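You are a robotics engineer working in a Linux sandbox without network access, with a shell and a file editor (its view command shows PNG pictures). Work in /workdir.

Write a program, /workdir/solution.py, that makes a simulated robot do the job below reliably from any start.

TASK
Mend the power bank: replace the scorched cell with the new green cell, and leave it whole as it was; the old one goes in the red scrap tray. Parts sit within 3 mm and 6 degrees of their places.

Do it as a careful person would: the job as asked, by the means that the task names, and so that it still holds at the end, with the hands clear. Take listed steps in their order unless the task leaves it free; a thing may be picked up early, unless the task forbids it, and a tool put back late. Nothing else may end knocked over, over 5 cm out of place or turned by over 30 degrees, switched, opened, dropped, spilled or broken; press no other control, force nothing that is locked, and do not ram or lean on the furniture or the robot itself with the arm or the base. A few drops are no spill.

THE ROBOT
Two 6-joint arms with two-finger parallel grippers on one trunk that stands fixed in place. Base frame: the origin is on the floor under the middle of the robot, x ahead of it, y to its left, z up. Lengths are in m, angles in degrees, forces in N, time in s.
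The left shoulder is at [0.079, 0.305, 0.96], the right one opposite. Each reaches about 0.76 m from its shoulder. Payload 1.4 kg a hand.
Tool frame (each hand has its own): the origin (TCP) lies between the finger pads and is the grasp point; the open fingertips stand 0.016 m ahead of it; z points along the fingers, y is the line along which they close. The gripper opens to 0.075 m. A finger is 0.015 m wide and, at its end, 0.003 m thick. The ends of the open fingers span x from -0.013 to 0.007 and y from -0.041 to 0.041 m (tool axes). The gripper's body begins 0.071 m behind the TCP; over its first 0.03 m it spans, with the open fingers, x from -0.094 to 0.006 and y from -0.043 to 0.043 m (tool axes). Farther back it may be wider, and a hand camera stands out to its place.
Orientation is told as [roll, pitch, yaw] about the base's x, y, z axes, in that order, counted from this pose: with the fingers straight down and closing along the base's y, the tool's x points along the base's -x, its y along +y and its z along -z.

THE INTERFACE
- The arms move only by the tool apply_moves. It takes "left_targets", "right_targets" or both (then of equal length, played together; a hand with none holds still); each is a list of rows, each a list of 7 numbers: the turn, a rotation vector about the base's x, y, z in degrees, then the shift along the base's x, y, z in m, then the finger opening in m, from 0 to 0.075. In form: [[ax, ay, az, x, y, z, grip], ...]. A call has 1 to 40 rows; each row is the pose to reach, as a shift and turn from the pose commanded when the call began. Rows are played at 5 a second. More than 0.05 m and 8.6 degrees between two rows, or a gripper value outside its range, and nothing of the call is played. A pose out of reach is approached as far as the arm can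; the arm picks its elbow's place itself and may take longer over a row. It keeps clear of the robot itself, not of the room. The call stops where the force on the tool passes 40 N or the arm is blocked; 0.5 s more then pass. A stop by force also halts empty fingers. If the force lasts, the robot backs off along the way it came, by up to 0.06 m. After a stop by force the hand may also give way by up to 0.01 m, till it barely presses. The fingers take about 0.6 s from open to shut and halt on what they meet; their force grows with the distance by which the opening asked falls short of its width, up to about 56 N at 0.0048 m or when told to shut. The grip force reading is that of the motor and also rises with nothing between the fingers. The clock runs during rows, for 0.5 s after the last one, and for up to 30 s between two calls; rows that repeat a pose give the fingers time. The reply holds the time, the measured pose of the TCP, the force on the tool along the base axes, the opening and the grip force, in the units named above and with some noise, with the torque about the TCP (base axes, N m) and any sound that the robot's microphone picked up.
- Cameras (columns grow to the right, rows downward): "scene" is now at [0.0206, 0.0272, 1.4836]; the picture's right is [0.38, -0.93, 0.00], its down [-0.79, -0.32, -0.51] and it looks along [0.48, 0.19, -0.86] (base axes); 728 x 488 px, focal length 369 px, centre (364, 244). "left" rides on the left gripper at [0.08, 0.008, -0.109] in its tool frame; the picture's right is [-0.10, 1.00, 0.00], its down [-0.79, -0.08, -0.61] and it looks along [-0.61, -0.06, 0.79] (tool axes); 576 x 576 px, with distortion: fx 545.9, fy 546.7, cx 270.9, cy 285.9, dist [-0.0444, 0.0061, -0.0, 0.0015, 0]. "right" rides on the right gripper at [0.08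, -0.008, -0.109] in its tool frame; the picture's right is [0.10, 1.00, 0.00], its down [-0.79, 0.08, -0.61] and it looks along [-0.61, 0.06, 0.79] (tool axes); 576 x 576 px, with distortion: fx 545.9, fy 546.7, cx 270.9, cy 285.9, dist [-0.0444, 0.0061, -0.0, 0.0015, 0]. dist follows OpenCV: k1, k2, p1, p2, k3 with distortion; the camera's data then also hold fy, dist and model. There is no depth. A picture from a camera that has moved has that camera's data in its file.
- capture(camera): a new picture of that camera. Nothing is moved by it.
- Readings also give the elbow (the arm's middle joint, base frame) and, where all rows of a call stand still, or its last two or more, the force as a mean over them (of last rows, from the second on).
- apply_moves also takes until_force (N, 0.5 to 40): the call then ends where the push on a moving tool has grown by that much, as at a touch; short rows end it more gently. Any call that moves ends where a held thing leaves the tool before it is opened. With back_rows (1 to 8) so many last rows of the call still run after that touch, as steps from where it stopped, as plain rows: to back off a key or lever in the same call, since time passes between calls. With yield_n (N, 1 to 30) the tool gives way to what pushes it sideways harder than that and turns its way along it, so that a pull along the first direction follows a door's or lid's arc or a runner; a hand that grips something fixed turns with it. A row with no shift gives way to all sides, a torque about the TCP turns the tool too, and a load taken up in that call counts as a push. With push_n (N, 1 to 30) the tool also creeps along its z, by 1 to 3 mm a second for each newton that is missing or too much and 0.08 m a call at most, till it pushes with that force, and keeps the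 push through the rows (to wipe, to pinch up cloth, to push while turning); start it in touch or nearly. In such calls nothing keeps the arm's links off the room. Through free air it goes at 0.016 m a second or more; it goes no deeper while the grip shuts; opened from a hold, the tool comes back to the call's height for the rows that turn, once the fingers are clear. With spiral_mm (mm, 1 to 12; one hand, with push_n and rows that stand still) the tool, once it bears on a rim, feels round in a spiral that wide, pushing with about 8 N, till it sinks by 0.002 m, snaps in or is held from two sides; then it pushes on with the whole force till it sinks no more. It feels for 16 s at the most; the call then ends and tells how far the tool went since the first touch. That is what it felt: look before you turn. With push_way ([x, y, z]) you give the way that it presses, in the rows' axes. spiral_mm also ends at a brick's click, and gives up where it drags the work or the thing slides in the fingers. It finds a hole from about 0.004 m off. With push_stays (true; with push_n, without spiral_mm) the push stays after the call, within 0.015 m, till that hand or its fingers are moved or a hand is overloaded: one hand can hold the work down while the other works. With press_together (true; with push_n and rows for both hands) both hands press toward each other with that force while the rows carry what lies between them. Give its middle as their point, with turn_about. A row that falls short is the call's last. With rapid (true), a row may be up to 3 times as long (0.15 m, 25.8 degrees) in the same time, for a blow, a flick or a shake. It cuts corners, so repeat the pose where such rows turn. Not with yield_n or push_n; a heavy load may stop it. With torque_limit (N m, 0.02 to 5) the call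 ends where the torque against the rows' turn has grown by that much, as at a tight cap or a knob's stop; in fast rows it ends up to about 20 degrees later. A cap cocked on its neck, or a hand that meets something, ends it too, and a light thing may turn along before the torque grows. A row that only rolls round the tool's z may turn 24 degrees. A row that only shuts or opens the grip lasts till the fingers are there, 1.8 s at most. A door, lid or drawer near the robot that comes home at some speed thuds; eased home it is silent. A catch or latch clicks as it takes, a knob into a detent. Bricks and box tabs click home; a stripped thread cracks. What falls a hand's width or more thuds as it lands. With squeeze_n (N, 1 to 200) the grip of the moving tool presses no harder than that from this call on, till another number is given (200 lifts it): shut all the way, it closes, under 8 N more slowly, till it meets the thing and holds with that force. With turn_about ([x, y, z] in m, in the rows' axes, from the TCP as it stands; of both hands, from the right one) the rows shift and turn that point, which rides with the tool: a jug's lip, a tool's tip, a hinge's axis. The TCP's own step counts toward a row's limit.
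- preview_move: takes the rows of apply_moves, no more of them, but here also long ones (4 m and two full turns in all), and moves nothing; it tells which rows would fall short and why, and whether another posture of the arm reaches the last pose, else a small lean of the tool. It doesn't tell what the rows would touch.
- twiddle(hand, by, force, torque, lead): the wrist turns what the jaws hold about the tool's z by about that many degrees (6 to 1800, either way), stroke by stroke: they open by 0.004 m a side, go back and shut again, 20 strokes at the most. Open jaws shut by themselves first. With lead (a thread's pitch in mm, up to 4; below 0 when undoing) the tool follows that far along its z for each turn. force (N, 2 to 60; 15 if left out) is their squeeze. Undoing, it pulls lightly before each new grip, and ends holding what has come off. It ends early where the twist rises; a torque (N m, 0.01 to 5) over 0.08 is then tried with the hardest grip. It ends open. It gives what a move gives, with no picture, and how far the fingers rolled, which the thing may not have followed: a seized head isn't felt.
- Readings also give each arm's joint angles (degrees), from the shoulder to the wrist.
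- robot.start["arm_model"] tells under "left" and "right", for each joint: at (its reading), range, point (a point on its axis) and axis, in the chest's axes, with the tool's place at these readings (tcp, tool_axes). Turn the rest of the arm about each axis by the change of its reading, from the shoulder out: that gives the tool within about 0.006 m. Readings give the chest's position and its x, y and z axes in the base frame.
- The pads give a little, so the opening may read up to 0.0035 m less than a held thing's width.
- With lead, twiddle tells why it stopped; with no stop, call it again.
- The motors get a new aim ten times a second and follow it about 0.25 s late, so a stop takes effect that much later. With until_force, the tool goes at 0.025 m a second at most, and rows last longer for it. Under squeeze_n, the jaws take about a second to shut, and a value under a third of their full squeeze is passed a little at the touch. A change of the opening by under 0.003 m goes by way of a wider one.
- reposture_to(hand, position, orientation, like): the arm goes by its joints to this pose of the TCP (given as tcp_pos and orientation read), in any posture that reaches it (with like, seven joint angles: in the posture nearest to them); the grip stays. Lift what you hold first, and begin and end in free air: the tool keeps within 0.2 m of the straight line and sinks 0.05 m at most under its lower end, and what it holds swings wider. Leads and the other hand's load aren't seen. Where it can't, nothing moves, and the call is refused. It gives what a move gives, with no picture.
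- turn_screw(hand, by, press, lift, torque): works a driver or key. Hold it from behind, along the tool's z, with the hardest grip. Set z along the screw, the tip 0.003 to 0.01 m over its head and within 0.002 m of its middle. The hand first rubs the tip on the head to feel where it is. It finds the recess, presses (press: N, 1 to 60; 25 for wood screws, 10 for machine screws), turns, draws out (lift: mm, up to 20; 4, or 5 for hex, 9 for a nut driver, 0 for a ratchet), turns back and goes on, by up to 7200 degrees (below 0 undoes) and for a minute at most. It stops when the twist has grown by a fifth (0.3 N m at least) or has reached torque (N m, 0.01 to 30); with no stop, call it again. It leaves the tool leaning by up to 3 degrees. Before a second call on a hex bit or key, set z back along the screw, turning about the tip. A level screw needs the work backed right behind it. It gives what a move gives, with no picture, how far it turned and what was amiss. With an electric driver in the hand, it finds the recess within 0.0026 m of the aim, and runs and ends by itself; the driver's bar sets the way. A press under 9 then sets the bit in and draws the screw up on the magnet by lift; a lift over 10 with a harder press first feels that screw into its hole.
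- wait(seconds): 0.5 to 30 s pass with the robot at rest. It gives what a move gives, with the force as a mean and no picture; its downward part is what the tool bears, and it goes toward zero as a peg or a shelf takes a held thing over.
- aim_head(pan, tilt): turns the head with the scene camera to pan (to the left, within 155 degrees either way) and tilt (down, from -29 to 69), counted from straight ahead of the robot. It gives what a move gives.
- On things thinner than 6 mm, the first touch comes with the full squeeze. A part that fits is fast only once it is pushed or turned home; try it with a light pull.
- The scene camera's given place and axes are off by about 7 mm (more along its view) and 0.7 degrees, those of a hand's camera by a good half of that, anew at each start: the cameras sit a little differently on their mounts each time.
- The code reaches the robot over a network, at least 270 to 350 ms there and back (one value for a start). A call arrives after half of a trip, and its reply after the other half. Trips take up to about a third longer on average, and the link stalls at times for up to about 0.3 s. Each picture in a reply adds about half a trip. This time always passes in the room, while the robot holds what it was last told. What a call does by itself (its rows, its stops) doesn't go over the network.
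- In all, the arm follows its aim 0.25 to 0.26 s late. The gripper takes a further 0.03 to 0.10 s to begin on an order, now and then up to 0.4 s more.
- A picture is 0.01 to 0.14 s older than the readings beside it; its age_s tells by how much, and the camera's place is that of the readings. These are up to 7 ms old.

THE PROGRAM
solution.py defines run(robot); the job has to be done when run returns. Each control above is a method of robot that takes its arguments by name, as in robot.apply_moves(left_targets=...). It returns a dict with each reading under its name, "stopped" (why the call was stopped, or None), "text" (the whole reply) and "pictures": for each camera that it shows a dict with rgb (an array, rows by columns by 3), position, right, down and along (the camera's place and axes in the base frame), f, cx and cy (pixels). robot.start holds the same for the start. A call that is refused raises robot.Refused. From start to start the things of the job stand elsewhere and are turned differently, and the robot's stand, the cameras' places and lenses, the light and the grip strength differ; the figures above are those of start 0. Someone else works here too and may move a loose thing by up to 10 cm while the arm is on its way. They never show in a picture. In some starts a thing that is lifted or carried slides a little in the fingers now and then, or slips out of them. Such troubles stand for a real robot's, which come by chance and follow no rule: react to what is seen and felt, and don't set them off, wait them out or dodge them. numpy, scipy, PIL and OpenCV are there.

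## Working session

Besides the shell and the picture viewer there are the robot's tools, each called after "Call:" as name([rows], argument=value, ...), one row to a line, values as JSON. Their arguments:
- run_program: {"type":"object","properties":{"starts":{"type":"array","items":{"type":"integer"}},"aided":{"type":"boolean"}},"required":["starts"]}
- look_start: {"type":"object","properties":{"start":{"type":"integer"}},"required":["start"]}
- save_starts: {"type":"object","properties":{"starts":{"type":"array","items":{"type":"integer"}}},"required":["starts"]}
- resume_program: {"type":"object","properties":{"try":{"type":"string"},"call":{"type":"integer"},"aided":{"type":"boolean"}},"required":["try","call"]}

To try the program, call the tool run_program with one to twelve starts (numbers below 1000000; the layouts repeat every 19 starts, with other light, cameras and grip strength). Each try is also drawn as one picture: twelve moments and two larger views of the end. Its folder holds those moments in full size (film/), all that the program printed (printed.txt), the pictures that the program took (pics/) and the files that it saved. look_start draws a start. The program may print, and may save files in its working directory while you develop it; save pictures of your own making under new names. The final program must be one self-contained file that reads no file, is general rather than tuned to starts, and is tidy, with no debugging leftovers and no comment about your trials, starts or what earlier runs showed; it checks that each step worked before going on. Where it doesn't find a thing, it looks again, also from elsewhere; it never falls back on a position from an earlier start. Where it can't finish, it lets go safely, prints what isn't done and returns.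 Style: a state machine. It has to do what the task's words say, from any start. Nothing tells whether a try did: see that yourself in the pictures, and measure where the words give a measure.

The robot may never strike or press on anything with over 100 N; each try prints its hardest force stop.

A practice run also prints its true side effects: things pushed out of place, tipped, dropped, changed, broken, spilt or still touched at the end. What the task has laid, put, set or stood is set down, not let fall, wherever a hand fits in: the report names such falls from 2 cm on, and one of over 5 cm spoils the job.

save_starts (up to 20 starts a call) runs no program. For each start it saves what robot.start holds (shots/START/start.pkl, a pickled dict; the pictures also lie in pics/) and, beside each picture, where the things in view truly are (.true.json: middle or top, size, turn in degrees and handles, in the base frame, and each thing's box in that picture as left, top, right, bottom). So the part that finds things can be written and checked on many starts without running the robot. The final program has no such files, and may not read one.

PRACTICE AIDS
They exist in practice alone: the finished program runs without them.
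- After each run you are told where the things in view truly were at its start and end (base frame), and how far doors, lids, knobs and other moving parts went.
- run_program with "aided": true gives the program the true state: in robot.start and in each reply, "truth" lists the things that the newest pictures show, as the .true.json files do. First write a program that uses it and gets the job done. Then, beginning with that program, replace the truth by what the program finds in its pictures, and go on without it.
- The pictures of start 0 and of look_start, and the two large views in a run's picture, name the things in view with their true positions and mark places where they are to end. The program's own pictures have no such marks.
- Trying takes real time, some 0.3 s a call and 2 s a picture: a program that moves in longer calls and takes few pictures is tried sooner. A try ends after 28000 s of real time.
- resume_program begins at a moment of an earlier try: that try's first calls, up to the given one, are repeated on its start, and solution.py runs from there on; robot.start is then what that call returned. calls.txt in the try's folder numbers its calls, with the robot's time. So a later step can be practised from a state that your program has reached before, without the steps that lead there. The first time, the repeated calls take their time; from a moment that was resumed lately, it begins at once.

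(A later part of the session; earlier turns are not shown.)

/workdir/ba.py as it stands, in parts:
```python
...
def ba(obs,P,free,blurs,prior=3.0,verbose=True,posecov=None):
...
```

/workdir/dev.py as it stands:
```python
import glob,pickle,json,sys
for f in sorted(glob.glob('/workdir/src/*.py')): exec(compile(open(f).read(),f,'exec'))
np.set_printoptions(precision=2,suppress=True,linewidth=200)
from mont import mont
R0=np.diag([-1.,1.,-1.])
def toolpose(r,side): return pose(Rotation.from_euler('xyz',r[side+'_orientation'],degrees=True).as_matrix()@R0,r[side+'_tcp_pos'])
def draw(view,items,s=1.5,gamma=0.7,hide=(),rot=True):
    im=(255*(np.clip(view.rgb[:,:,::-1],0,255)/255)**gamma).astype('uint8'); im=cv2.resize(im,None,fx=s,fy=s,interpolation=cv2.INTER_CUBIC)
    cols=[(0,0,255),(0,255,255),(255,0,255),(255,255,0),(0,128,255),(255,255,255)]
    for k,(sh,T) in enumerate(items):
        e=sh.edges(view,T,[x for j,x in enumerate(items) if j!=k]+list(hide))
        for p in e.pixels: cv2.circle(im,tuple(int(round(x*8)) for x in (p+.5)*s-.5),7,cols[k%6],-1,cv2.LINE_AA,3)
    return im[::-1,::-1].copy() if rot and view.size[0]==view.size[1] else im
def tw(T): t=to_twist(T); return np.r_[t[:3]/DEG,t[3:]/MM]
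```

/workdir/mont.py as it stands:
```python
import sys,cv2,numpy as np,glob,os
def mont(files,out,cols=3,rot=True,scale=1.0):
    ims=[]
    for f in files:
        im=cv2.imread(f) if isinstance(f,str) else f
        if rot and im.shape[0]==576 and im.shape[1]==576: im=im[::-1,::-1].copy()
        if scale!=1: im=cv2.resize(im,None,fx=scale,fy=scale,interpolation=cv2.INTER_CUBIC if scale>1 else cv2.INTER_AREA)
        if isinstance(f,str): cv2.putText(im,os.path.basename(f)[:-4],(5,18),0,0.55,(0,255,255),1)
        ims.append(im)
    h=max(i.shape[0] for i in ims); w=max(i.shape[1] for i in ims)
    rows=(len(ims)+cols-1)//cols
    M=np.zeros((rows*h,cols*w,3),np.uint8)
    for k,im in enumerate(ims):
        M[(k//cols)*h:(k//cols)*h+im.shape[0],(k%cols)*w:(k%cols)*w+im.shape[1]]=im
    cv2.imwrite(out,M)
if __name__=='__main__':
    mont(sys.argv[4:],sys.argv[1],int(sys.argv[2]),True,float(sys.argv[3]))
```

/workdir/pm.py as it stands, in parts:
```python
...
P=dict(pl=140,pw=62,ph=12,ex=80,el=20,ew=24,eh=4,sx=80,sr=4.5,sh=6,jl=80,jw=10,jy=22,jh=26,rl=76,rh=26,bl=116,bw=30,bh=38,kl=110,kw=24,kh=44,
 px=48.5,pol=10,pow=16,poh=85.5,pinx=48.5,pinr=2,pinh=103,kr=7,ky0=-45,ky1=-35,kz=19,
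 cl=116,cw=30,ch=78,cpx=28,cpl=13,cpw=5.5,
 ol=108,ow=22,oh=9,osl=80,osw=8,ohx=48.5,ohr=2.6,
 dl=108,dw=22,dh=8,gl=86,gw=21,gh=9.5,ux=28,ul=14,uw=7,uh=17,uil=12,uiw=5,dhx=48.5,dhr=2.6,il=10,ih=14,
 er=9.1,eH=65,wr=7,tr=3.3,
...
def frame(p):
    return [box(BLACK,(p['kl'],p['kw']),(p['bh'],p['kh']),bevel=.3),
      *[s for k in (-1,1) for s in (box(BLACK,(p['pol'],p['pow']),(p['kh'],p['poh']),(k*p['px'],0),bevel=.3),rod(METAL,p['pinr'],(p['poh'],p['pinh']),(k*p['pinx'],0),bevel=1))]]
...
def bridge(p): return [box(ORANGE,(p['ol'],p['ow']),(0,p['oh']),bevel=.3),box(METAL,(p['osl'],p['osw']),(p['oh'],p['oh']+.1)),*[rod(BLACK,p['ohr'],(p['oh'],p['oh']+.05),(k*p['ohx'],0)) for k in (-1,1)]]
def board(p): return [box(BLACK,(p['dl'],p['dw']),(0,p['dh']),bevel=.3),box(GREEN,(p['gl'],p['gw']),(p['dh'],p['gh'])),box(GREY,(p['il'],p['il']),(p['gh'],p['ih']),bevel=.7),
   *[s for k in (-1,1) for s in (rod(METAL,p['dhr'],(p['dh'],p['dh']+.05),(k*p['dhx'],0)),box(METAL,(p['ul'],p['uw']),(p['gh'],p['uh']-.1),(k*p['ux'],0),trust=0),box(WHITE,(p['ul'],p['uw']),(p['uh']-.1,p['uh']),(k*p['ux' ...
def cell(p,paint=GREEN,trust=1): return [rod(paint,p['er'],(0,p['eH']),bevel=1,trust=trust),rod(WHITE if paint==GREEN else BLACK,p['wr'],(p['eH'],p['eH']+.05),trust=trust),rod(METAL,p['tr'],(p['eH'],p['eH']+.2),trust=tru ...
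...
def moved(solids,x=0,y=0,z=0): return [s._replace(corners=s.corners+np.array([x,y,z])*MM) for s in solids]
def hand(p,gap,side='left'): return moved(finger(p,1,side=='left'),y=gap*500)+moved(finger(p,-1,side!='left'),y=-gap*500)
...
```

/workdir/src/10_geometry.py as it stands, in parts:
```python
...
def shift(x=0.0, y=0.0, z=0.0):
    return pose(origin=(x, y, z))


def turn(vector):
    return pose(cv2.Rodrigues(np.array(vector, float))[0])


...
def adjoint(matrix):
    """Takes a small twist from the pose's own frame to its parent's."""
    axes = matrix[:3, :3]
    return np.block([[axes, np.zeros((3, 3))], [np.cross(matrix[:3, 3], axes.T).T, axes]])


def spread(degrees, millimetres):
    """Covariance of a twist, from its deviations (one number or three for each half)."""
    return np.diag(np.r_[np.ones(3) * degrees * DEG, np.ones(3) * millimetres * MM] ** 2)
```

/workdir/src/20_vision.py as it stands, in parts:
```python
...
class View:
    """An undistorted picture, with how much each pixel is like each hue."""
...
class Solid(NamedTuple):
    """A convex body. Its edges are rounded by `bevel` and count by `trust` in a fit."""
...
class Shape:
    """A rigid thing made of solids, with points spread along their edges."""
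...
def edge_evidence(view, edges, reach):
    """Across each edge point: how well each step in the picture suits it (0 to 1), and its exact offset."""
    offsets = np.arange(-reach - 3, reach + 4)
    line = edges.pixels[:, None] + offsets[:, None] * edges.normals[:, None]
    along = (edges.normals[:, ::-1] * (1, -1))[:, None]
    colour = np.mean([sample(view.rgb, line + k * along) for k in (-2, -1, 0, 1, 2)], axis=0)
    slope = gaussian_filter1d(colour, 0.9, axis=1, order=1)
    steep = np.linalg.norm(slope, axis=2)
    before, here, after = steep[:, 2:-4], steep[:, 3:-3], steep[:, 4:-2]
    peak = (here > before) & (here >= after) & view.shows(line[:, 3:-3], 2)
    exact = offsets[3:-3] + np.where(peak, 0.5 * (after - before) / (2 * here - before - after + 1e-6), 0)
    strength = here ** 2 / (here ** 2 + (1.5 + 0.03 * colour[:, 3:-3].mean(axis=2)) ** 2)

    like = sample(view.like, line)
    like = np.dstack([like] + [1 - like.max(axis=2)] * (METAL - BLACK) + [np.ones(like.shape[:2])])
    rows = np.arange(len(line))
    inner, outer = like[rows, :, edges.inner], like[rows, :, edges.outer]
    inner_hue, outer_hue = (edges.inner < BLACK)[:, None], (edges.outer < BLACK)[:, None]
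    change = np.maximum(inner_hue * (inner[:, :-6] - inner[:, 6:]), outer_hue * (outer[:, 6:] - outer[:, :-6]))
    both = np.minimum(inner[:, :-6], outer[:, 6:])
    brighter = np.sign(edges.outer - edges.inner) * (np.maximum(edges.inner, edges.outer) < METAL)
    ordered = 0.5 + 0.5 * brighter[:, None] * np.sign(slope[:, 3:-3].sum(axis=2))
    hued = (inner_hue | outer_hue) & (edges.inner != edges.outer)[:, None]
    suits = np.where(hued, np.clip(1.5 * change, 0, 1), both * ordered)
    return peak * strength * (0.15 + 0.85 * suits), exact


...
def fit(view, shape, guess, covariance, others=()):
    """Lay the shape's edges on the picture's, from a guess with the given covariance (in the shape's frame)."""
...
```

View /workdir/v/m.png

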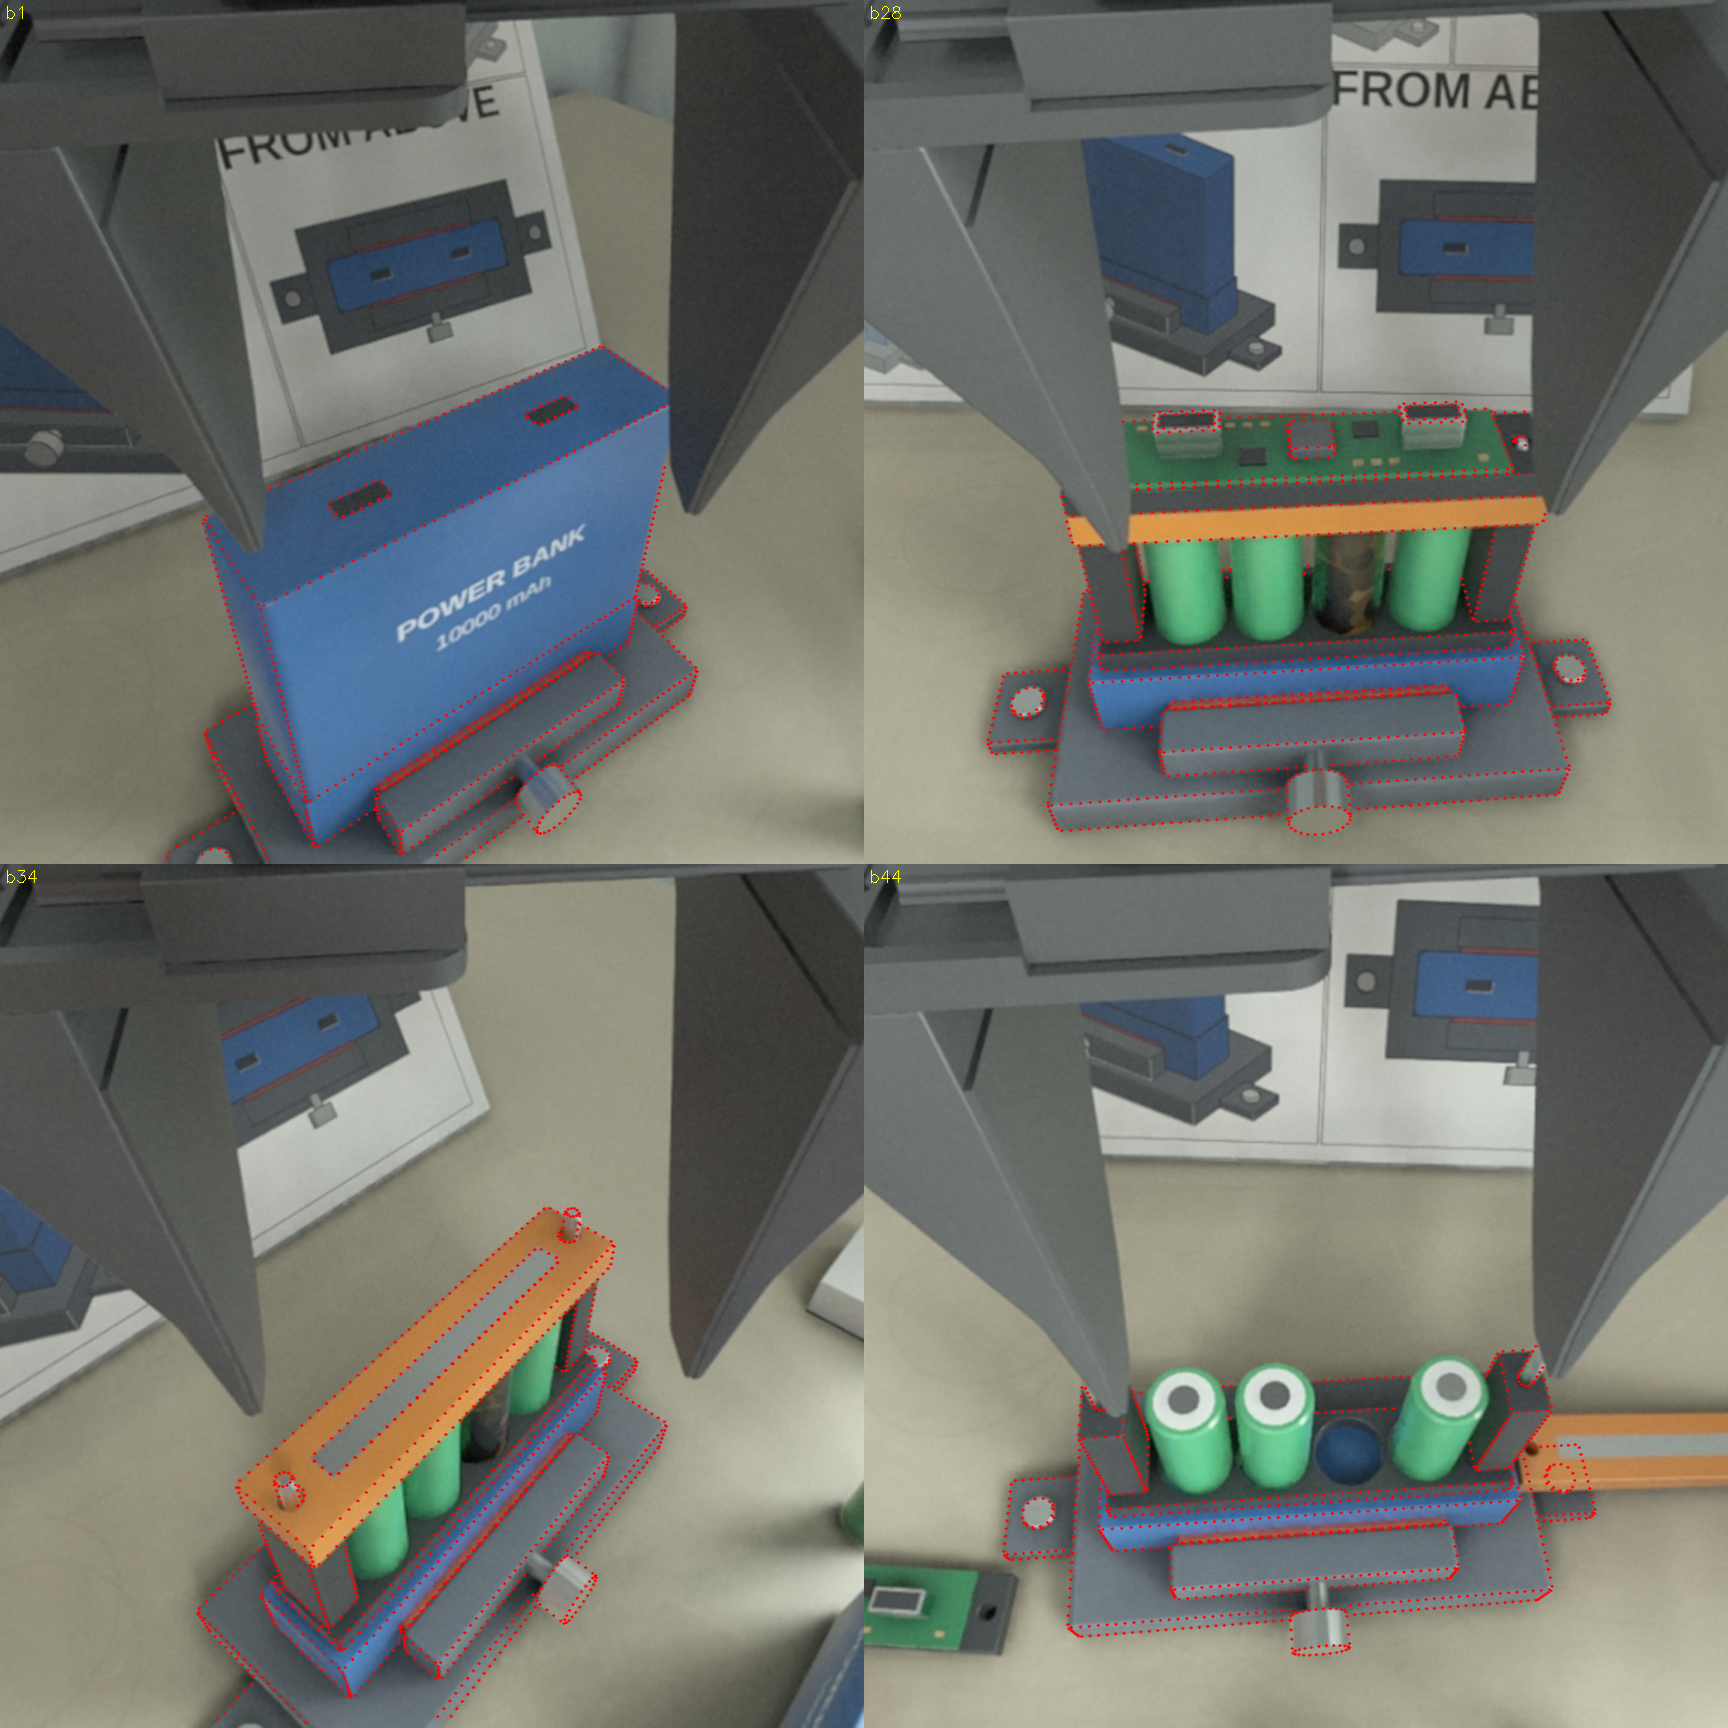

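```bash
cd /workdir && python3 mont.py v/m.png 3 .75 v/b37.png v/b38.png v/b40.png v/b43.png v/b45.png v/b46.png
```

```text
(no output)
```

View /workdir/v/m.png

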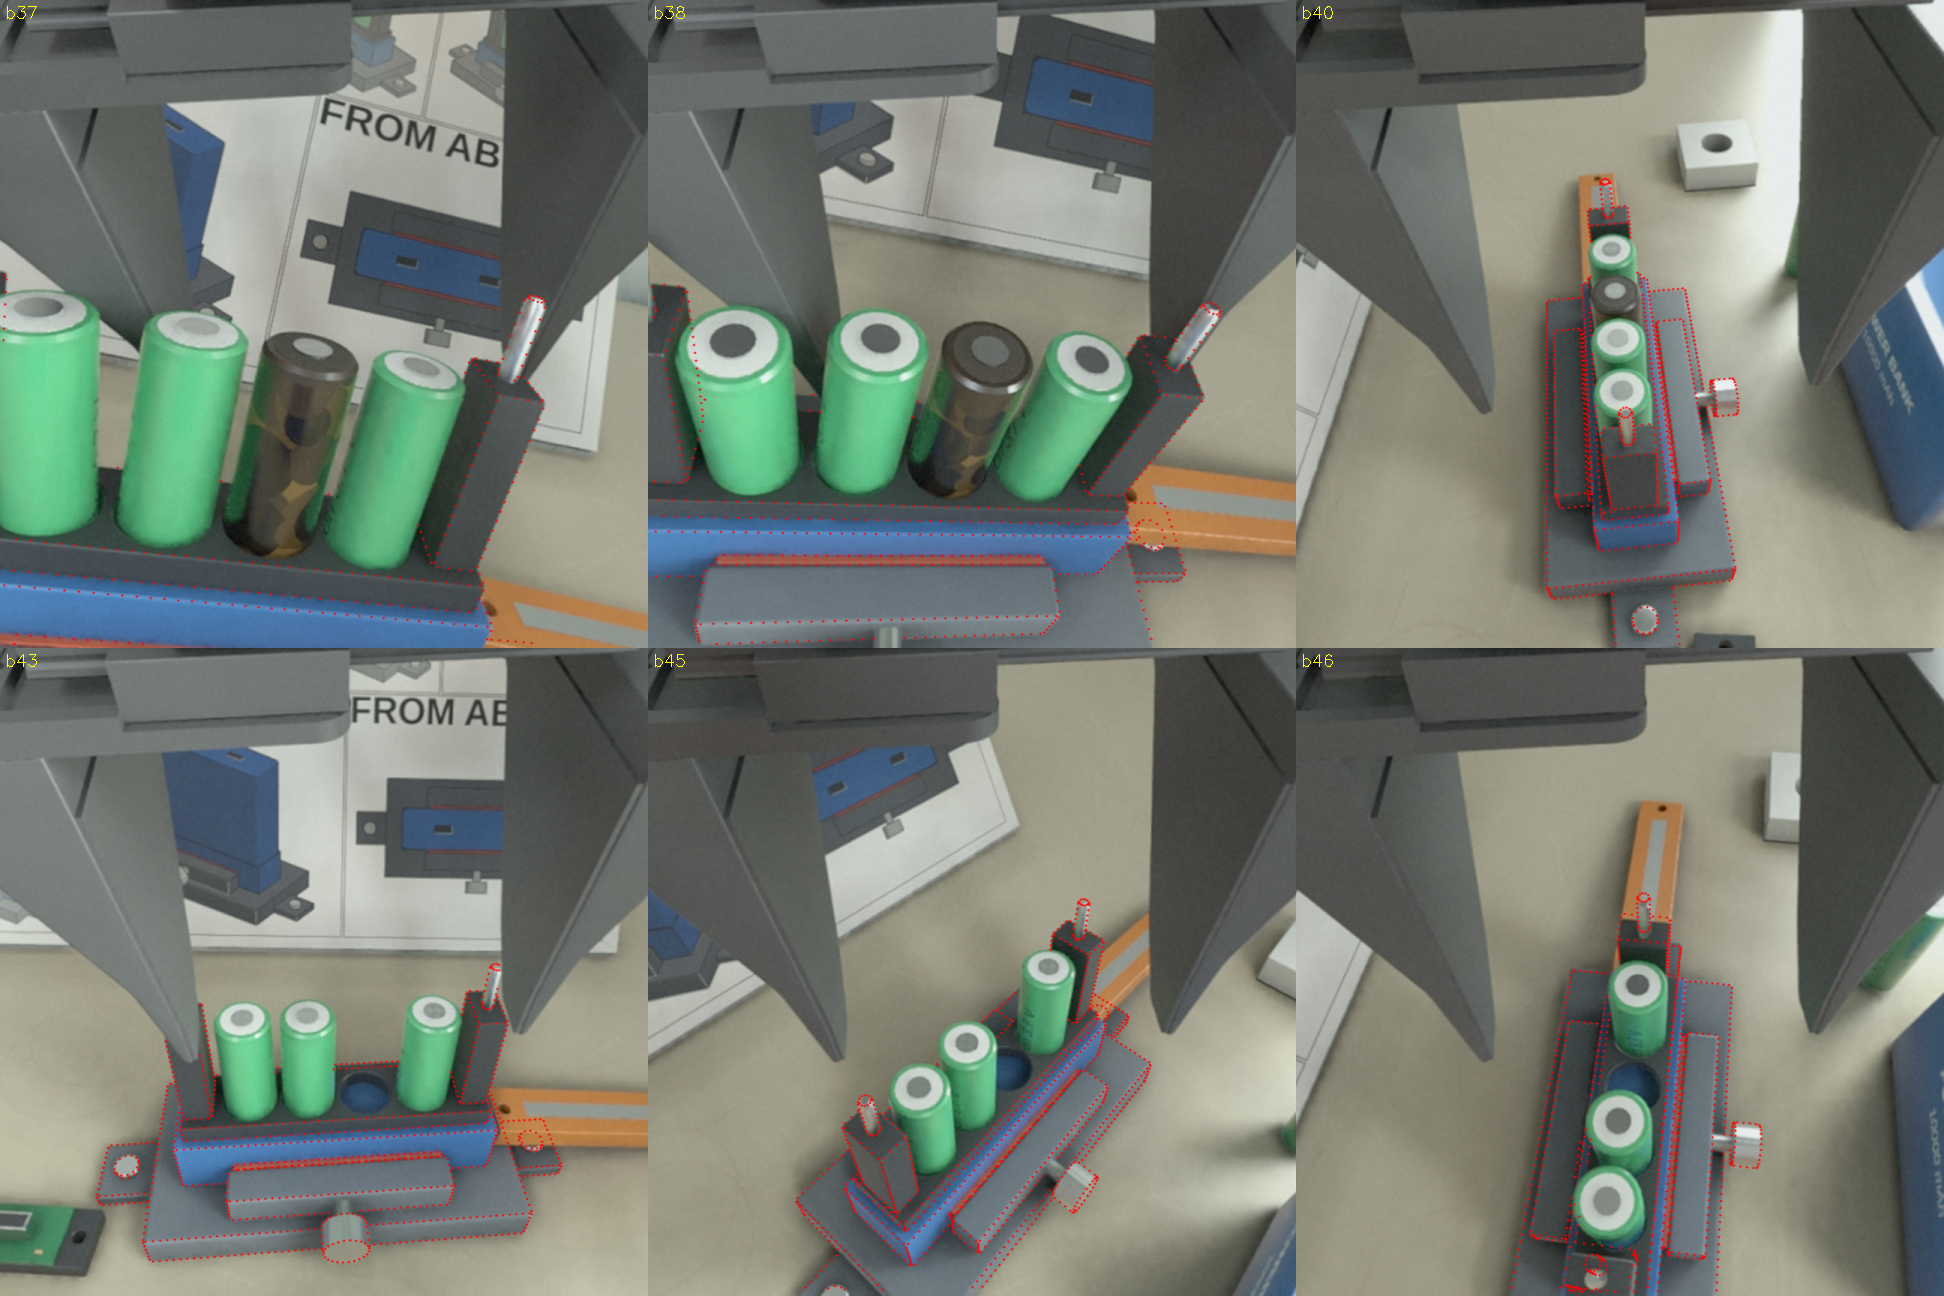

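```bash
cd /workdir && cat >> pm.py <<'E'
P.update(z0=0,cb=1.5,sor=9.6,pb=1)
def vise(p):
    return [box(GREY,(p['pl'],p['pw']),(p['z0'],p['ph']),bevel=p['pb']),
      *[s for k in (-1,1) for s in (box(GREY,(p['el'],p['ew']),(p['z0'],p['eh']),(k*p['ex'],0),bevel=.5),rod(METAL,p['sr'],(p['eh'],p['sh']),(k*p['sx'],0),bevel=.5),
         box(GREY,(p['jl'],p['jw']),(p['ph'],p['jh']),(0,k*p['jy']),bevel=1),box(RED,(p['rl'],2),(p['ph'],p['rh']),(0,k*16)))],
      box(BLUE,(p['bl'],p['bw']),(p['ph'],p['bh']),bevel=.5),
      rod(METAL,p['kr'],(p['ky0'],p['ky1']),(0,p['kz']),order=(0,2,1),bevel=.3),rod(METAL,2.5,(p['ky1'],-26),(0,p['kz']),order=(0,2,1),trust=0)]
def cover(p): return [box(BLUE,(p['cl'],p['cw']),(0,p['ch']),bevel=p['cb']),*[box(BLACK,(p['cpl'],p['cpw']),(p['ch'],p['ch']+.1),(k*p['cpx'],0)) for k in (-1,1)]]
def bank(p,state,bad=2):
    s=vise(p)
    if state=='cover': return s+moved(cover(p),z=p['bh'])
    s+=frame(p)
    for i in range(4):
        if state=='empty' and i==bad: continue
        s+=moved(cell(p,GREEN if i!=bad else BLACK,0),x=21*(i-1.5),z=20.5)
    if state in('bridge','board'): s+=moved(bridge(p),z=p['poh'])
    if state=='board': s+=moved(board(p),z=p['poh']+p['oh'])
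    return s
E
cat > t4.py <<'E'
from ba import *
P2,obs=pickle.load(open('obs_bank2.pkl','rb'))
free='pl pw ph ex ew eh sx sr sh jl jw jy jh rl rh bl bw kl kw kh px pol pow poh pinx pinr pinh kr ky0 ky1 kz cl cw cpx cpl cpw ow oh osl osw ohx ohr dw dh gl gw gh ux ul uw uh uil uiw dhx dhr il ih z0'.split()
for k in free+['cl','ol','dl','ch','bh']:
    if k in P2: P[k]=P2[k]/1.013
P.update(el=24,ex=79.6)
obs=[o for o in obs if o['nm']!=('empty',21)]
for o in obs:
    e=o['e']; side=e.get('side','left'); o['T'][:3,3]/=1.013
    o.update(view=View(e['pic']),build=lambda p,s=o['key']:bank(p,s),others=[(Shape(*hand(P,e['read'][side+'_finger_gap'],side),creases=0),o['Tt'])])
P.update(ol=108,dl=108,bh=38,cb=float(sys.argv[1]))
ba(obs,P,free+['ch'],[2,1.5,1.5,1,1,1,1,1])
pickle.dump((P,[{k:o[k] for k in ('key','nm','e','T','Tt')} for o in obs]),open('obs_bank3_%s.pkl'%sys.argv[1],'wb'))
for i,o in enumerate(obs): cv2.imwrite(f'v/b{i}.png',draw(o['view'],[(o['S'],o['T'])],1.5,hide=o['others']))
E
export OMP_NUM_THREADS=1 OPENBLAS_NUM_THREADS=1; python3 t4.py 1.5 > a.txt & python3 t4.py 0.8 >b.txt; wait; cat a.txt b.txt
```

```text
blur 2 rms,match 0.776 0.74
blur 1.5 rms,match 0.587 0.728
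blur 1.5 rms,match 0.578 0.729
blur 1 rms,match 0.548 0.691
blur 1 rms,match 0.541 0.692
blur 1 rms,match 0.54 0.693
blur 1 rms,match 0.539 0.692
blur 1 rms,match 0.539 0.693
pl=138.03, pw=69.97, ph=15.01, ex=78.95, ew=22.81, eh=6.47, sx=81.44, sr=4.67, sh=8.53, jl=79.02, jw=12.42, jy=23.40, jh=28.08, rl=75.44(±0.2), rh=27.21, bl=114.86, bw=29.82, kl=108.74, kw=23.35, kh=45.15, px=48.80, pol=9.77, pow=15.76, poh=85.35, pinx=48.78, pinr=1.92, pinh=101.96, kr=7.77, ky0=-46.67, ky1=-37.42, kz=21.42, cl=113.48, cw=29.31, cpx=26.81, cpl=12.97, cpw=5.40, ow=21.79, oh=9.07, osl=79.66, osw=7.10, ohx=48.95(±0.2), ohr=2.46, dw=21.40, dh=7.35, gl=87.70, gw=21.01, gh=8.84, ux=27.08, ul=14.31, uw=6.78, uh=16.91, uil=11.92, uiw=4.55, dhx=49.47(±0.2), dhr=2.10(±0.2), il=9.77, ih=12.23, z0=-0.06, ch=78.36
blur 2 rms,match 0.744 0.742
blur 1.5 rms,match 0.583 0.728
blur 1.5 rms,match 0.573 0.729
blur 1 rms,match 0.544 0.692
blur 1 rms,match 0.537 0.693
blur 1 rms,match 0.535 0.693
blur 1 rms,match 0.535 0.693
blur 1 rms,match 0.535 0.693
pl=137.98, pw=69.93, ph=15.09, ex=78.90, ew=22.79, eh=6.63, sx=81.42, sr=4.67, sh=8.66, jl=79.01, jw=12.42, jy=23.39, jh=28.13, rl=75.43(±0.2), rh=27.27, bl=114.86, bw=29.81, kl=108.73, kw=23.33, kh=45.17, px=48.80, pol=9.77, pow=15.76, poh=85.34, pinx=48.79, pinr=1.92, pinh=101.93, kr=7.76, ky0=-46.64, ky1=-37.40, kz=21.42, cl=113.19, cw=29.03, cpx=26.86, cpl=12.97, cpw=5.36, ow=21.79, oh=9.06, osl=79.67, osw=7.10, ohx=48.93(±0.2), ohr=2.48, dw=21.41, dh=7.34, gl=87.71, gw=21.01, gh=8.84, ux=27.08, ul=14.31, uw=6.78, uh=16.89, uil=11.92, uiw=4.55, dhx=49.49(±0.2), dhr=2.09(±0.2), il=9.77, ih=12.22, z0=0.05, ch=78.17
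```

```bash
cd /workdir && cat >> pm.py <<'E'
P.update(cr=3,br=3,pr=2,kr2=1)
def slab(paint,size,heights,radius,bevel=0.,trust=1.):
    c=[(i*(size[0]/2-radius+radius*np.cos(a)),j*(size[1]/2-radius+radius*np.sin(a)),z) for i in(-1,1) for j in(-1,1) for a in np.arange(4)*30*DEG for z in heights]
    return Solid(np.array(c)*MM,paint,bevel*MM,trust)
def vise(p):
    return [slab(GREY,(p['pl'],p['pw']),(p['z0'],p['ph']),p['pr'],bevel=p['pb']),
      *[s for k in (-1,1) for s in (box(GREY,(p['el'],p['ew']),(p['z0'],p['eh']),(k*p['ex'],0),bevel=.5),rod(METAL,p['sr'],(p['eh'],p['sh']),(k*p['sx'],0),bevel=.5),
         box(GREY,(p['jl'],p['jw']),(p['ph'],p['jh']),(0,k*p['jy']),bevel=p['pb']),box(RED,(p['rl'],2),(p['ph'],p['rh']),(0,k*16)))],
      slab(BLUE,(p['bl'],p['bw']),(p['ph'],p['bh']),p['br'],bevel=.5),
      rod(METAL,p['kr'],(p['ky0'],p['ky1']),(0,p['kz']),order=(0,2,1),bevel=.3),rod(METAL,2.5,(p['ky1'],-26),(0,p['kz']),order=(0,2,1),trust=0)]
def cover(p): return [slab(BLUE,(p['cl'],p['cw']),(0,p['ch']),p['cr'],bevel=p['cb']),*[box(BLACK,(p['cpl'],p['cpw']),(p['ch'],p['ch']+.1),(k*p['cpx'],0)) for k in (-1,1)]]
E
cat > t4.py <<'E'
from ba import *
P2,obs=pickle.load(open('obs_bank3_1.5.pkl','rb'))
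free='cr br pr pl pw ph ex ew eh sx sr sh jl jw jy jh rl rh bl bw kl kw kh px pol pow poh pinx pinr pinh kr ky0 ky1 kz cl cw cpx cpl cpw ow oh osl osw ohx ohr dw dh gl gw gh ux ul uw uh uil uiw dhx dhr il ih z0'.split()
P.update(P2)
for o in obs:
    e=o['e']; side=e.get('side','left')
    o.update(view=View(e['pic']),build=lambda p,s=o['key']:bank(p,s),others=[(Shape(*hand(P,e['read'][side+'_finger_gap'],side),creases=0),o['Tt'])])
P.update(ol=108,dl=108,bh=38,cb=float(sys.argv[1]),pb=float(sys.argv[1]))
ba(obs,P,free+['ch'],[2,1.5,1.5,1,1,1,1,1])
pickle.dump((P,[{k:o[k] for k in ('key','nm','e','T','Tt')} for o in obs]),open('obs_bank4_%s.pkl'%sys.argv[1],'wb'))
for i,o in enumerate(obs): cv2.imwrite(f'v/b{i}.png',draw(o['view'],[(o['S'],o['T'])],3,hide=o['others']))
E
export OMP_NUM_THREADS=1 OPENBLAS_NUM_THREADS=1; python3 t4.py 1.5 > a.txt & python3 t4.py 0.8 >b.txt; wait; tail -n2 a.txt b.txt
```

```text
==> a.txt <==
blur 1 rms,match 0.501 0.699
cr=3.77, br=0.91, pr=0.57, pl=138.09, pw=70.12, ph=15.20, ex=78.96, ew=22.67, eh=6.60, sx=81.48, sr=4.67, sh=8.61, jl=79.24, jw=12.66, jy=23.41, jh=28.24, rl=75.47(±0.2), rh=27.26, bl=115.06, bw=29.94, kl=108.84, kw=23.30, kh=45.21, px=48.79, pol=9.76, pow=15.78, poh=85.46, pinx=48.79, pinr=1.95, pinh=101.99, kr=7.77, ky0=-46.67, ky1=-37.42, kz=21.40, cl=115.12, cw=29.62, cpx=26.82, cpl=12.95, cpw=5.41, ow=21.81, oh=9.06, osl=80.04, osw=7.11, ohx=48.85, ohr=2.75, dw=21.41, dh=7.35, gl=87.70, gw=21.02, gh=8.85, ux=27.07, ul=14.30, uw=6.78, uh=16.92, uil=11.91, uiw=4.55, dhx=49.50(±0.2), dhr=2.08(±0.2), il=9.78, ih=12.24, z0=-0.18, ch=78.15

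==> b.txt <==
blur 1 rms,match 0.502 0.7
cr=3.18, br=0.77, pr=0.01, pl=137.70, pw=69.84, ph=15.18, ex=78.92, ew=22.77, eh=6.74, sx=81.44, sr=4.66, sh=8.79, jl=78.93, jw=12.35, jy=23.40, jh=28.08, rl=75.48, rh=27.28, bl=115.00, bw=29.86, kl=108.80, kw=23.31, kh=45.18, px=48.81, pol=9.77, pow=15.78, poh=85.35, pinx=48.83, pinr=1.95, pinh=101.82, kr=7.77, ky0=-46.64, ky1=-37.40, kz=21.38, cl=114.93, cw=29.36, cpx=26.87, cpl=12.95, cpw=5.38, ow=21.81, oh=9.06, osl=80.08, osw=7.11, ohx=49.13(±0.2), ohr=2.45(±0.2), dw=21.42, dh=7.34, gl=87.73, gw=21.02, gh=8.84, ux=27.09, ul=14.31, uw=6.78, uh=16.90, uil=11.92, uiw=4.55, dhx=49.50(±0.3), dhr=2.09(±0.2), il=9.78, ih=12.23, z0=0.17, ch=77.94
```

View /workdir/v/b5.png

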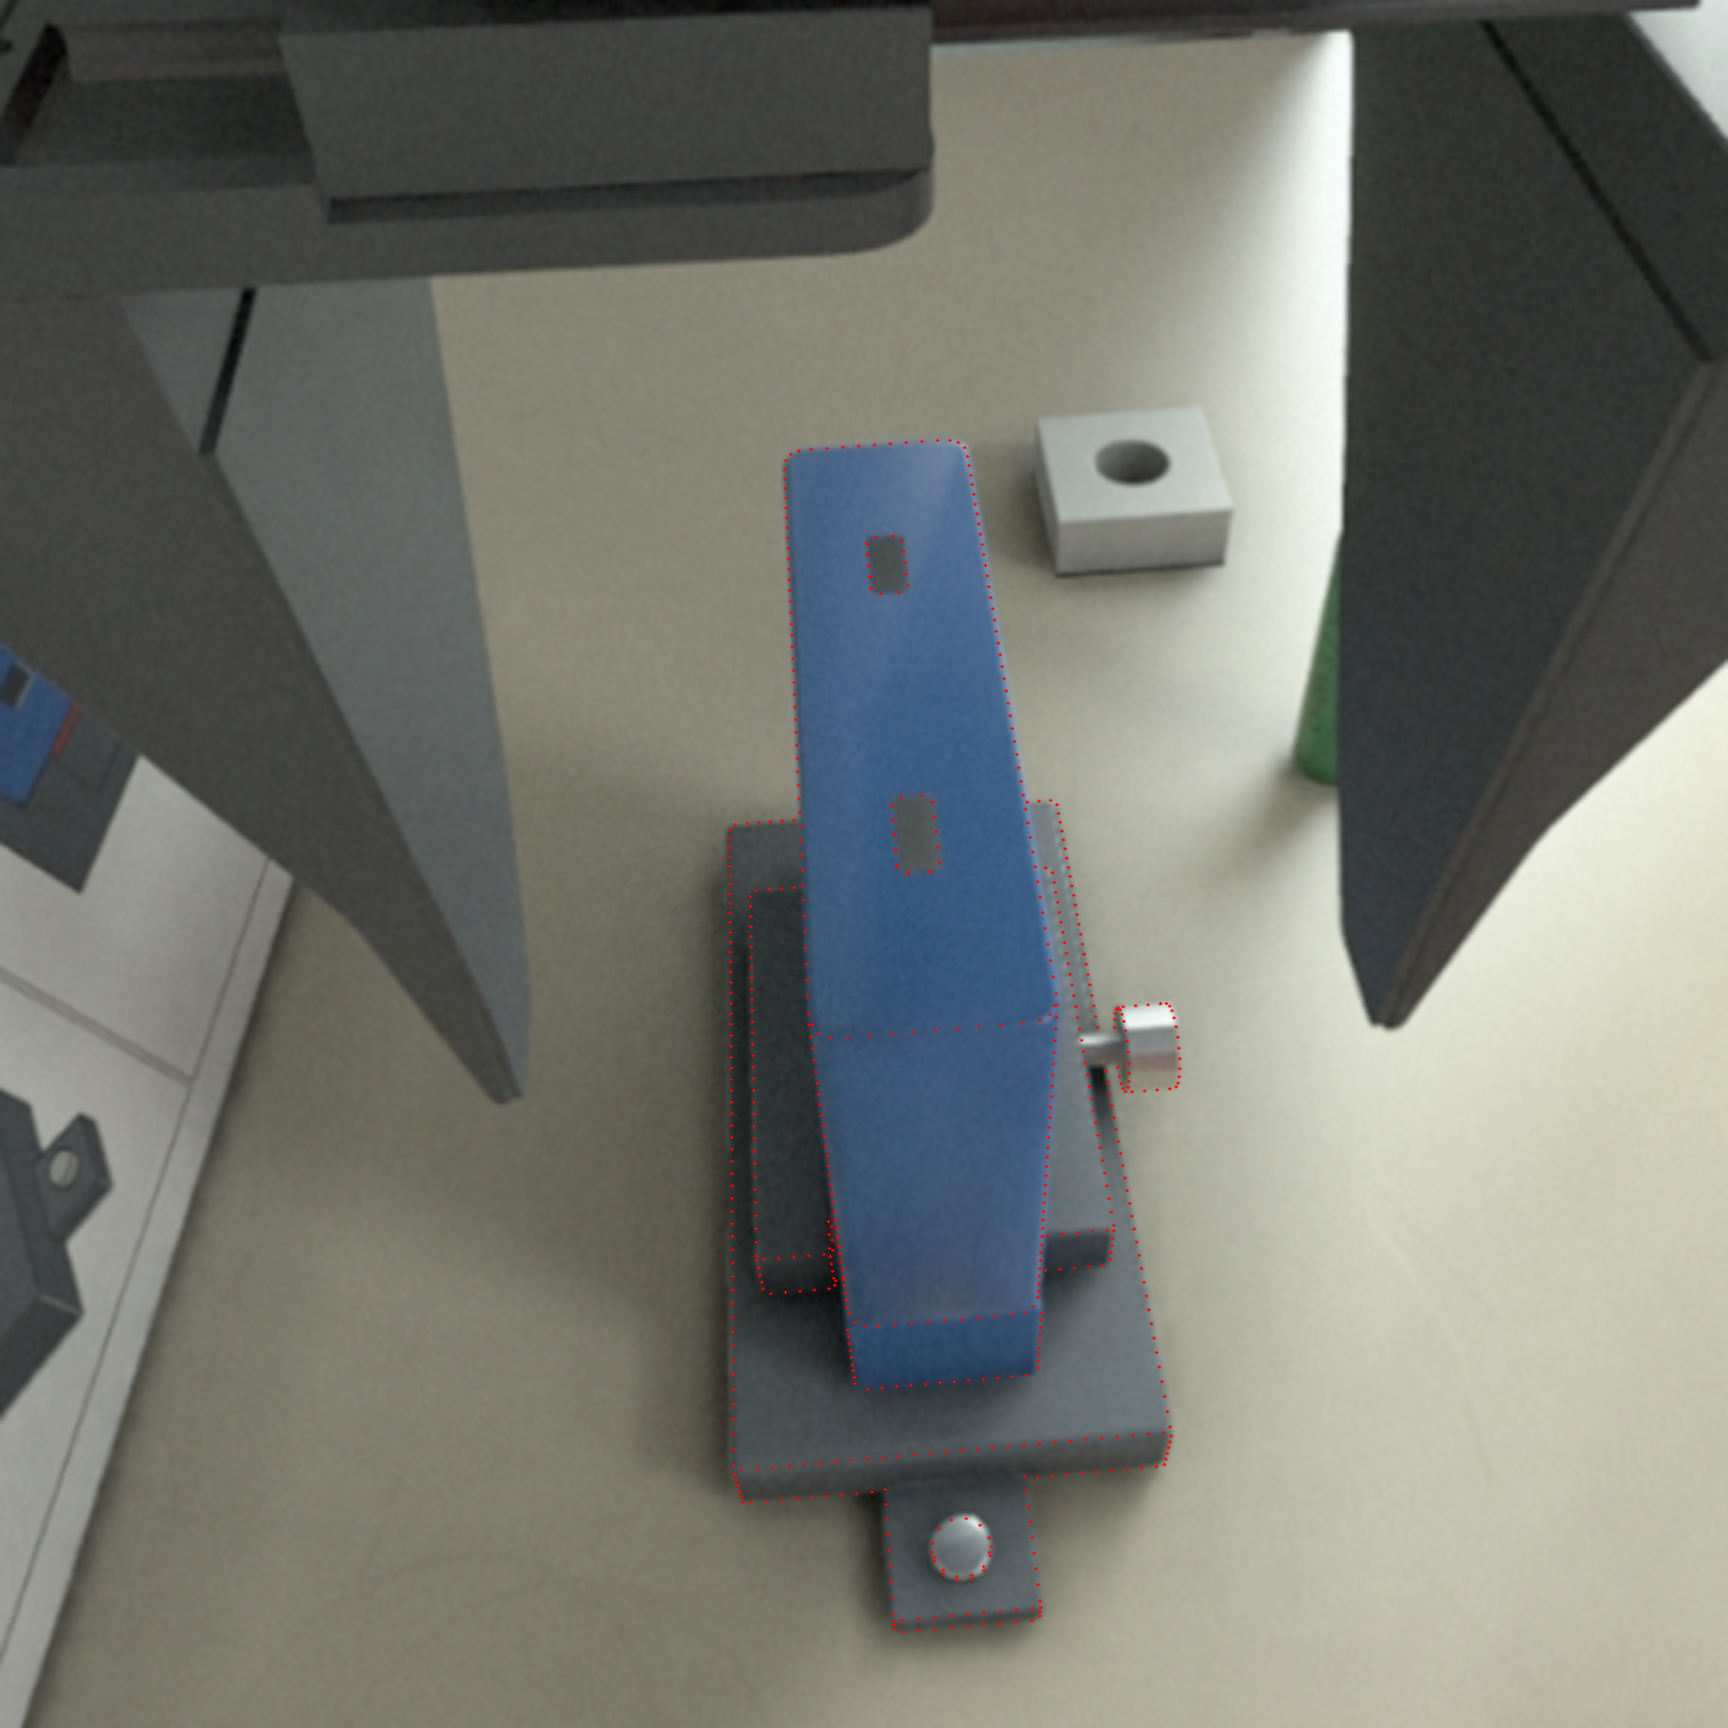

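```bash
cd /workdir && python3 - <<'E'
s=open('src/20_vision.py').read()
s=s.replace("""    slope = gaussian_filter1d(colour, 0.9, axis=1, order=1)
""","""    slope = gaussian_filter1d(colour ** GAMMA, 0.9, axis=1, order=1)
""").replace("""    strength = here ** 2 / (here ** 2 + (1.5 + 0.03 * colour[:, 3:-3].mean(axis=2)) ** 2)
""","""    level = colour[:, 3:-3].mean(axis=2) + 1
    strength = here ** 2 / (here ** 2 + ((1.5 + 0.03 * level) * GAMMA * level ** (GAMMA - 1)) ** 2)
""").replace("HUES =","import os\nGAMMA = float(os.environ.get('GAM',2))\nHUES =",1)
open('src/20_vision.py','w').write(s)
E
sed -i "s/obs_bank3_1.5/obs_bank4_1.5/; s/open('obs_bank4_%s.pkl'%sys.argv\[1\]/open('obs_bank5_%s.pkl'%GAMMA/" t4.py
export OMP_NUM_THREADS=1 OPENBLAS_NUM_THREADS=1; GAM=2.0 python3 t4.py 1 > a.txt & GAM=2.6 python3 t4.py 1 >b.txt; wait; tail -n2 a.txt b.txt
```

```text
==> a.txt <==
blur 1 rms,match 0.503 0.694
cr=3.52, br=0.55, pr=0.04, pl=138.40, pw=70.35, ph=14.89, ex=79.43, ew=22.94, eh=6.27, sx=81.86, sr=4.53, sh=8.43, jl=79.09, jw=12.44, jy=23.51, jh=28.12, rl=75.67(±0.2), rh=27.05, bl=115.27, bw=29.77, kl=109.17, kw=23.72, kh=45.23, px=49.02, pol=9.77, pow=15.95, poh=85.68, pinx=48.97, pinr=1.88, pinh=102.16, kr=7.76, ky0=-46.85, ky1=-37.63, kz=21.07, cl=115.43, cw=29.65, cpx=26.95, cpl=13.19, cpw=5.65, ow=21.65, oh=9.00, osl=80.23, osw=7.13, ohx=48.95, ohr=2.86, dw=21.60, dh=7.63, gl=87.71, gw=21.12, gh=9.01, ux=27.09, ul=14.17, uw=6.70, uh=17.13, uil=12.03, uiw=4.70, dhx=49.95, dhr=1.90, il=9.64, ih=12.44, z0=-0.36, ch=78.19

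==> b.txt <==
blur 1 rms,match 0.521 0.688
cr=3.58, br=0.50, pr=0.00, pl=138.73(±0.2), pw=70.58(±0.2), ph=14.82, ex=79.69, ew=23.05, eh=6.12, sx=82.06, sr=4.45, sh=8.34, jl=79.12, jw=12.44, jy=23.58, jh=28.18, rl=75.76(±0.2), rh=27.02, bl=115.40, bw=29.76, kl=109.32, kw=23.90, kh=45.31, px=49.12, pol=9.78, pow=16.03, poh=85.88, pinx=49.03, pinr=1.87, pinh=102.32, kr=7.76, ky0=-46.95, ky1=-37.74, kz=20.98, cl=115.62, cw=29.74, cpx=27.00, cpl=13.32, cpw=5.79, ow=21.56, oh=8.96, osl=80.32, osw=7.18, ohx=48.97, ohr=2.91, dw=21.69, dh=7.81, gl=87.69, gw=21.17, gh=9.12, ux=27.10, ul=14.11, uw=6.67, uh=17.26, uil=12.09, uiw=4.78, dhx=49.51, dhr=2.32, il=9.60, ih=12.56, z0=-0.53, ch=78.37
```

```bash
cd /workdir && python3 - <<'E'
s=open('src/20_vision.py').read()
s=s.replace("colour ** GAMMA","colour ** 2").replace("((1.5 + 0.03 * level) * GAMMA * level ** (GAMMA - 1)) ** 2","((3 + 0.06 * level) * level) ** 2").replace("import os\nGAMMA = float(os.environ.get('GAM',2))\n","")
open('src/20_vision.py','w').write(s)
E
cat >> pm.py <<'E'
P.update(cb=1,pb=1,cr=3.52, br=0.55, pr=0.04, pl=138.40, pw=70.35, ph=14.89, ex=79.43,el=24, ew=22.94, eh=6.27, sx=81.86, sr=4.53, sh=8.43, jl=79.09, jw=12.44, jy=23.51, jh=28.12, rl=75.67, rh=27.05, bl=115.27, bw=29.77, kl=109.17, kw=23.72, kh=45.23, px=49.0, pol=9.77, pow=15.95, poh=85.68, pinx=49, pinr=1.88, pinh=102.16, kr=7.76, ky0=-46.85, ky1=-37.63, kz=21.07, cl=115.43, cw=29.65, cpx=26.95, cpl=13.19, cpw=5.65, ow=21.65, oh=9.00, osl=80.23, osw=7.13, ohx=49, ohr=2.7, dw=21.60, dh=7.63, gl=87.71, gw=21.12, gh=9.01, ux=27.09, ul=14.17, uw=6.70, uh=17.13, uil=12.03, uiw=4.70, dhx=49, dhr=2.7, il=9.64, ih=12.44, z0=-0.36, ch=78.19)
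E
export OMP_NUM_THREADS=1 OPENBLAS_NUM_THREADS=1; python3 t2.py | grep -v blur | cut -c1-330 &
cat > t5.py <<'E'
from ba import *
from kin import Kin,J
out={}
for s in (0,3,7,17):
    d=pickle.load(open(f'runs/006_start{s}/log.pkl','rb'))
    cv=[t for t in d['start']['truth'] if t['name']=='blue cover'][0]; B=shift(*cv['centre'][:2],.73)@turn(cv['yaw']*DEG*Z)
    S=Shape(*bank(P,'cover')); rows=[]
    e=[e for e in d['log'] if e.get('tag')=='gap'][0]; side=e['side']; v=View(e['pic']); H=Shape(*hand(P,.0749,side),creases=0)
    Tt=fit(v,H,inv(v.pose)@toolpose(e['read'],side),spread(.4,3)).pose
    for i,e in enumerate(d['log']):
        if e.get('tag') in('view','step'):
            v=View(e['pic']); G=inv(v.pose)@B; A=adjoint(inv(G)@Tt)
            f=fit(v,S,G,A@spread(2.5,6)@A.T,[(H,Tt)]); f=fit(v,S,f.pose,spread(1,2),[(H,Tt)])
            rows.append(dict(tag=e['tag'],q=e['q'],qc=e['qc'],read=e['read'],T=f.pose,info=f.information,match=f.match))
    out[s]=dict(rows=rows,B=B,Tt=Tt,side=side,start={k:v for k,v in d['start'].items() if k!='pictures'})
pickle.dump(out,open('kin_obs.pkl','wb'))
E
python3 t5.py; wait
```

```text
f0y=-0.21, f0o=2.63, f1y=-0.17, fky=7.49, fkz=-10.76, foy=24.74, f2y=2.24, f3y=2.21, fsz=-62.40, fsx=5.73, fsy=-34.88
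f0y=-0.09, f0o=2.79, f1x=-7.90(±0.5), f1y=-0.12, fky=7.59, fkz=-10.27, foy=24.90, f2x=-67.32(±0.7), f2y=2.60, f3x=-68.18(±0.6), f3y=2.68, fsz=-61.82, fsx=5.60(±0.5), fsy=-35.07, f0x=6.01(±0.4), f0z=16.94
(0, 0.0749) [ 0.24  0.01  0.34 -0.65 -1.88 -0.51] [-0.07 -0.07 -0.09  0.07 -0.01 -0.07] (np.float64(0.20871709024995125), np.float64(0.6950542311169667))
(0, 0.0499) [ 0.31  0.01  0.36 -0.61 -2.05 -0.39] [ 0.   -0.09  0.12  0.02  0.04 -0.03] (np.float64(0.22426342506116614), np.float64(0.7062049150258863))
(0, 0.03) [ 0.31  0.01  0.36 -0.61 -2.05 -0.39] [-0.03  0.05 -0.09 -0.07 -0.04  0.11] (np.float64(0.3314614153395906), np.float64(0.6795607458796346))
(0, 0.0199) [ 0.31  0.01  0.36 -0.54 -1.98 -0.38] [ 0.05  0.01 -0.08 -0.03 -0.03  0.06] (np.float64(0.34354368025671733), np.float64(0.6899018395561294))
(3, 0.0749) [-0.32 -0.37 -0.13 -1.19  0.01 -0.36] [-0.13  0.12 -0.18  0.01 -0.08  0.1 ] (np.float64(0.20292815551033017), np.float64(0.724874348400072))
(3, 0.0499) [-0.35 -0.39 -0.08 -0.94 -0.21 -0.51] [ 0.08  0.    0.16  0.03  0.06 -0.03] (np.float64(0.2250837772316411), np.float64(0.6754072200636231))
(3, 0.03) [-0.29 -0.39 -0.1  -0.98  0.07 -0.53] [ 0.06  0.07  0.15 -0.03  0.03  0.12] (np.float64(0.26996056895928344), np.float64(0.7079600403035708))
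(3, 0.0199) [-0.36 -0.37 -0.12 -0.93  0.04 -0.49] [ 0.04  0.07  0.    0.09 -0.02  0.03] (np.float64(0.29170060234185324), np.float64(0.7026079593070859))
(7, 0.075) [ 0.84 -0.12 -0.1  -0.27  1.57 -2.96] [ 0.18 -0.08  0.22 -0.06  0.16 -0.02] (np.float64(0.23252970361220032), np.float64(0.737742866271482))
(7, 0.0499) [ 0.85 -0.13 -0.15 -0.45  1.25 -2.92] [ 0.05 -0.01  0.09  0.01  0.04 -0.  ] (np.float64(0.21558821758318078), np.float64(0.6762495156440964))
(7, 0.0299) [ 0.84 -0.13 -0.13 -0.44  1.24 -2.92] [-0.01  0.16  0.07  0.06  0.01  0.12] (np.float64(0.3069635694736107), np.float64(0.6954319551951734))
(7, 0.02) [ 0.83 -0.13 -0.12 -0.37  1.31 -2.89] [-0.01  0.07  0.03 -0.   -0.01  0.1 ] (np.float64(0.2879702008996093), np.float64(0.693814445049727))
(17, 0.0751) [-0.15 -0.55 -0.13 -0.38  2.93 -4.68] [ 0.02  0.24  0.   -0.06  0.03  0.19] (np.float64(0.24617323428071722), np.float64(0.7410123731144701))
(17, 0.05) [-0.16 -0.59 -0.18 -0.34  2.92 -4.71] [ 0.06  0.06  0.14  0.06  0.05 -0.01] (np.float64(0.18352220076662956), np.float64(0.7061939158941686))
(17, 0.03) [-0.13 -0.65 -0.12 -0.18  2.8  -4.44] [ 0.03  0.05  0.07  0.1  -0.   -0.05] (np.float64(0.25187544910793164), np.float64(0.7146758749589195))
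(17, 0.02) [-0.08 -0.6  -0.13 -0.6   2.92 -4.39] [-0.04 -0.04 -0.01  0.16 -0.02 -0.17] (np.float64(0.3448718221648349), np.float64(0.7121303363734306))
[-0.03 -0.26  0.09 -0.29  0.02 -1.32] [0.25 0.3  0.25 2.95 2.5  4.23] [ 0.02 -0.25  0.19 -0.31 -0.07  0.78] [-0.08 -0.28 -0.02 -0.27  0.11 -3.42]
```

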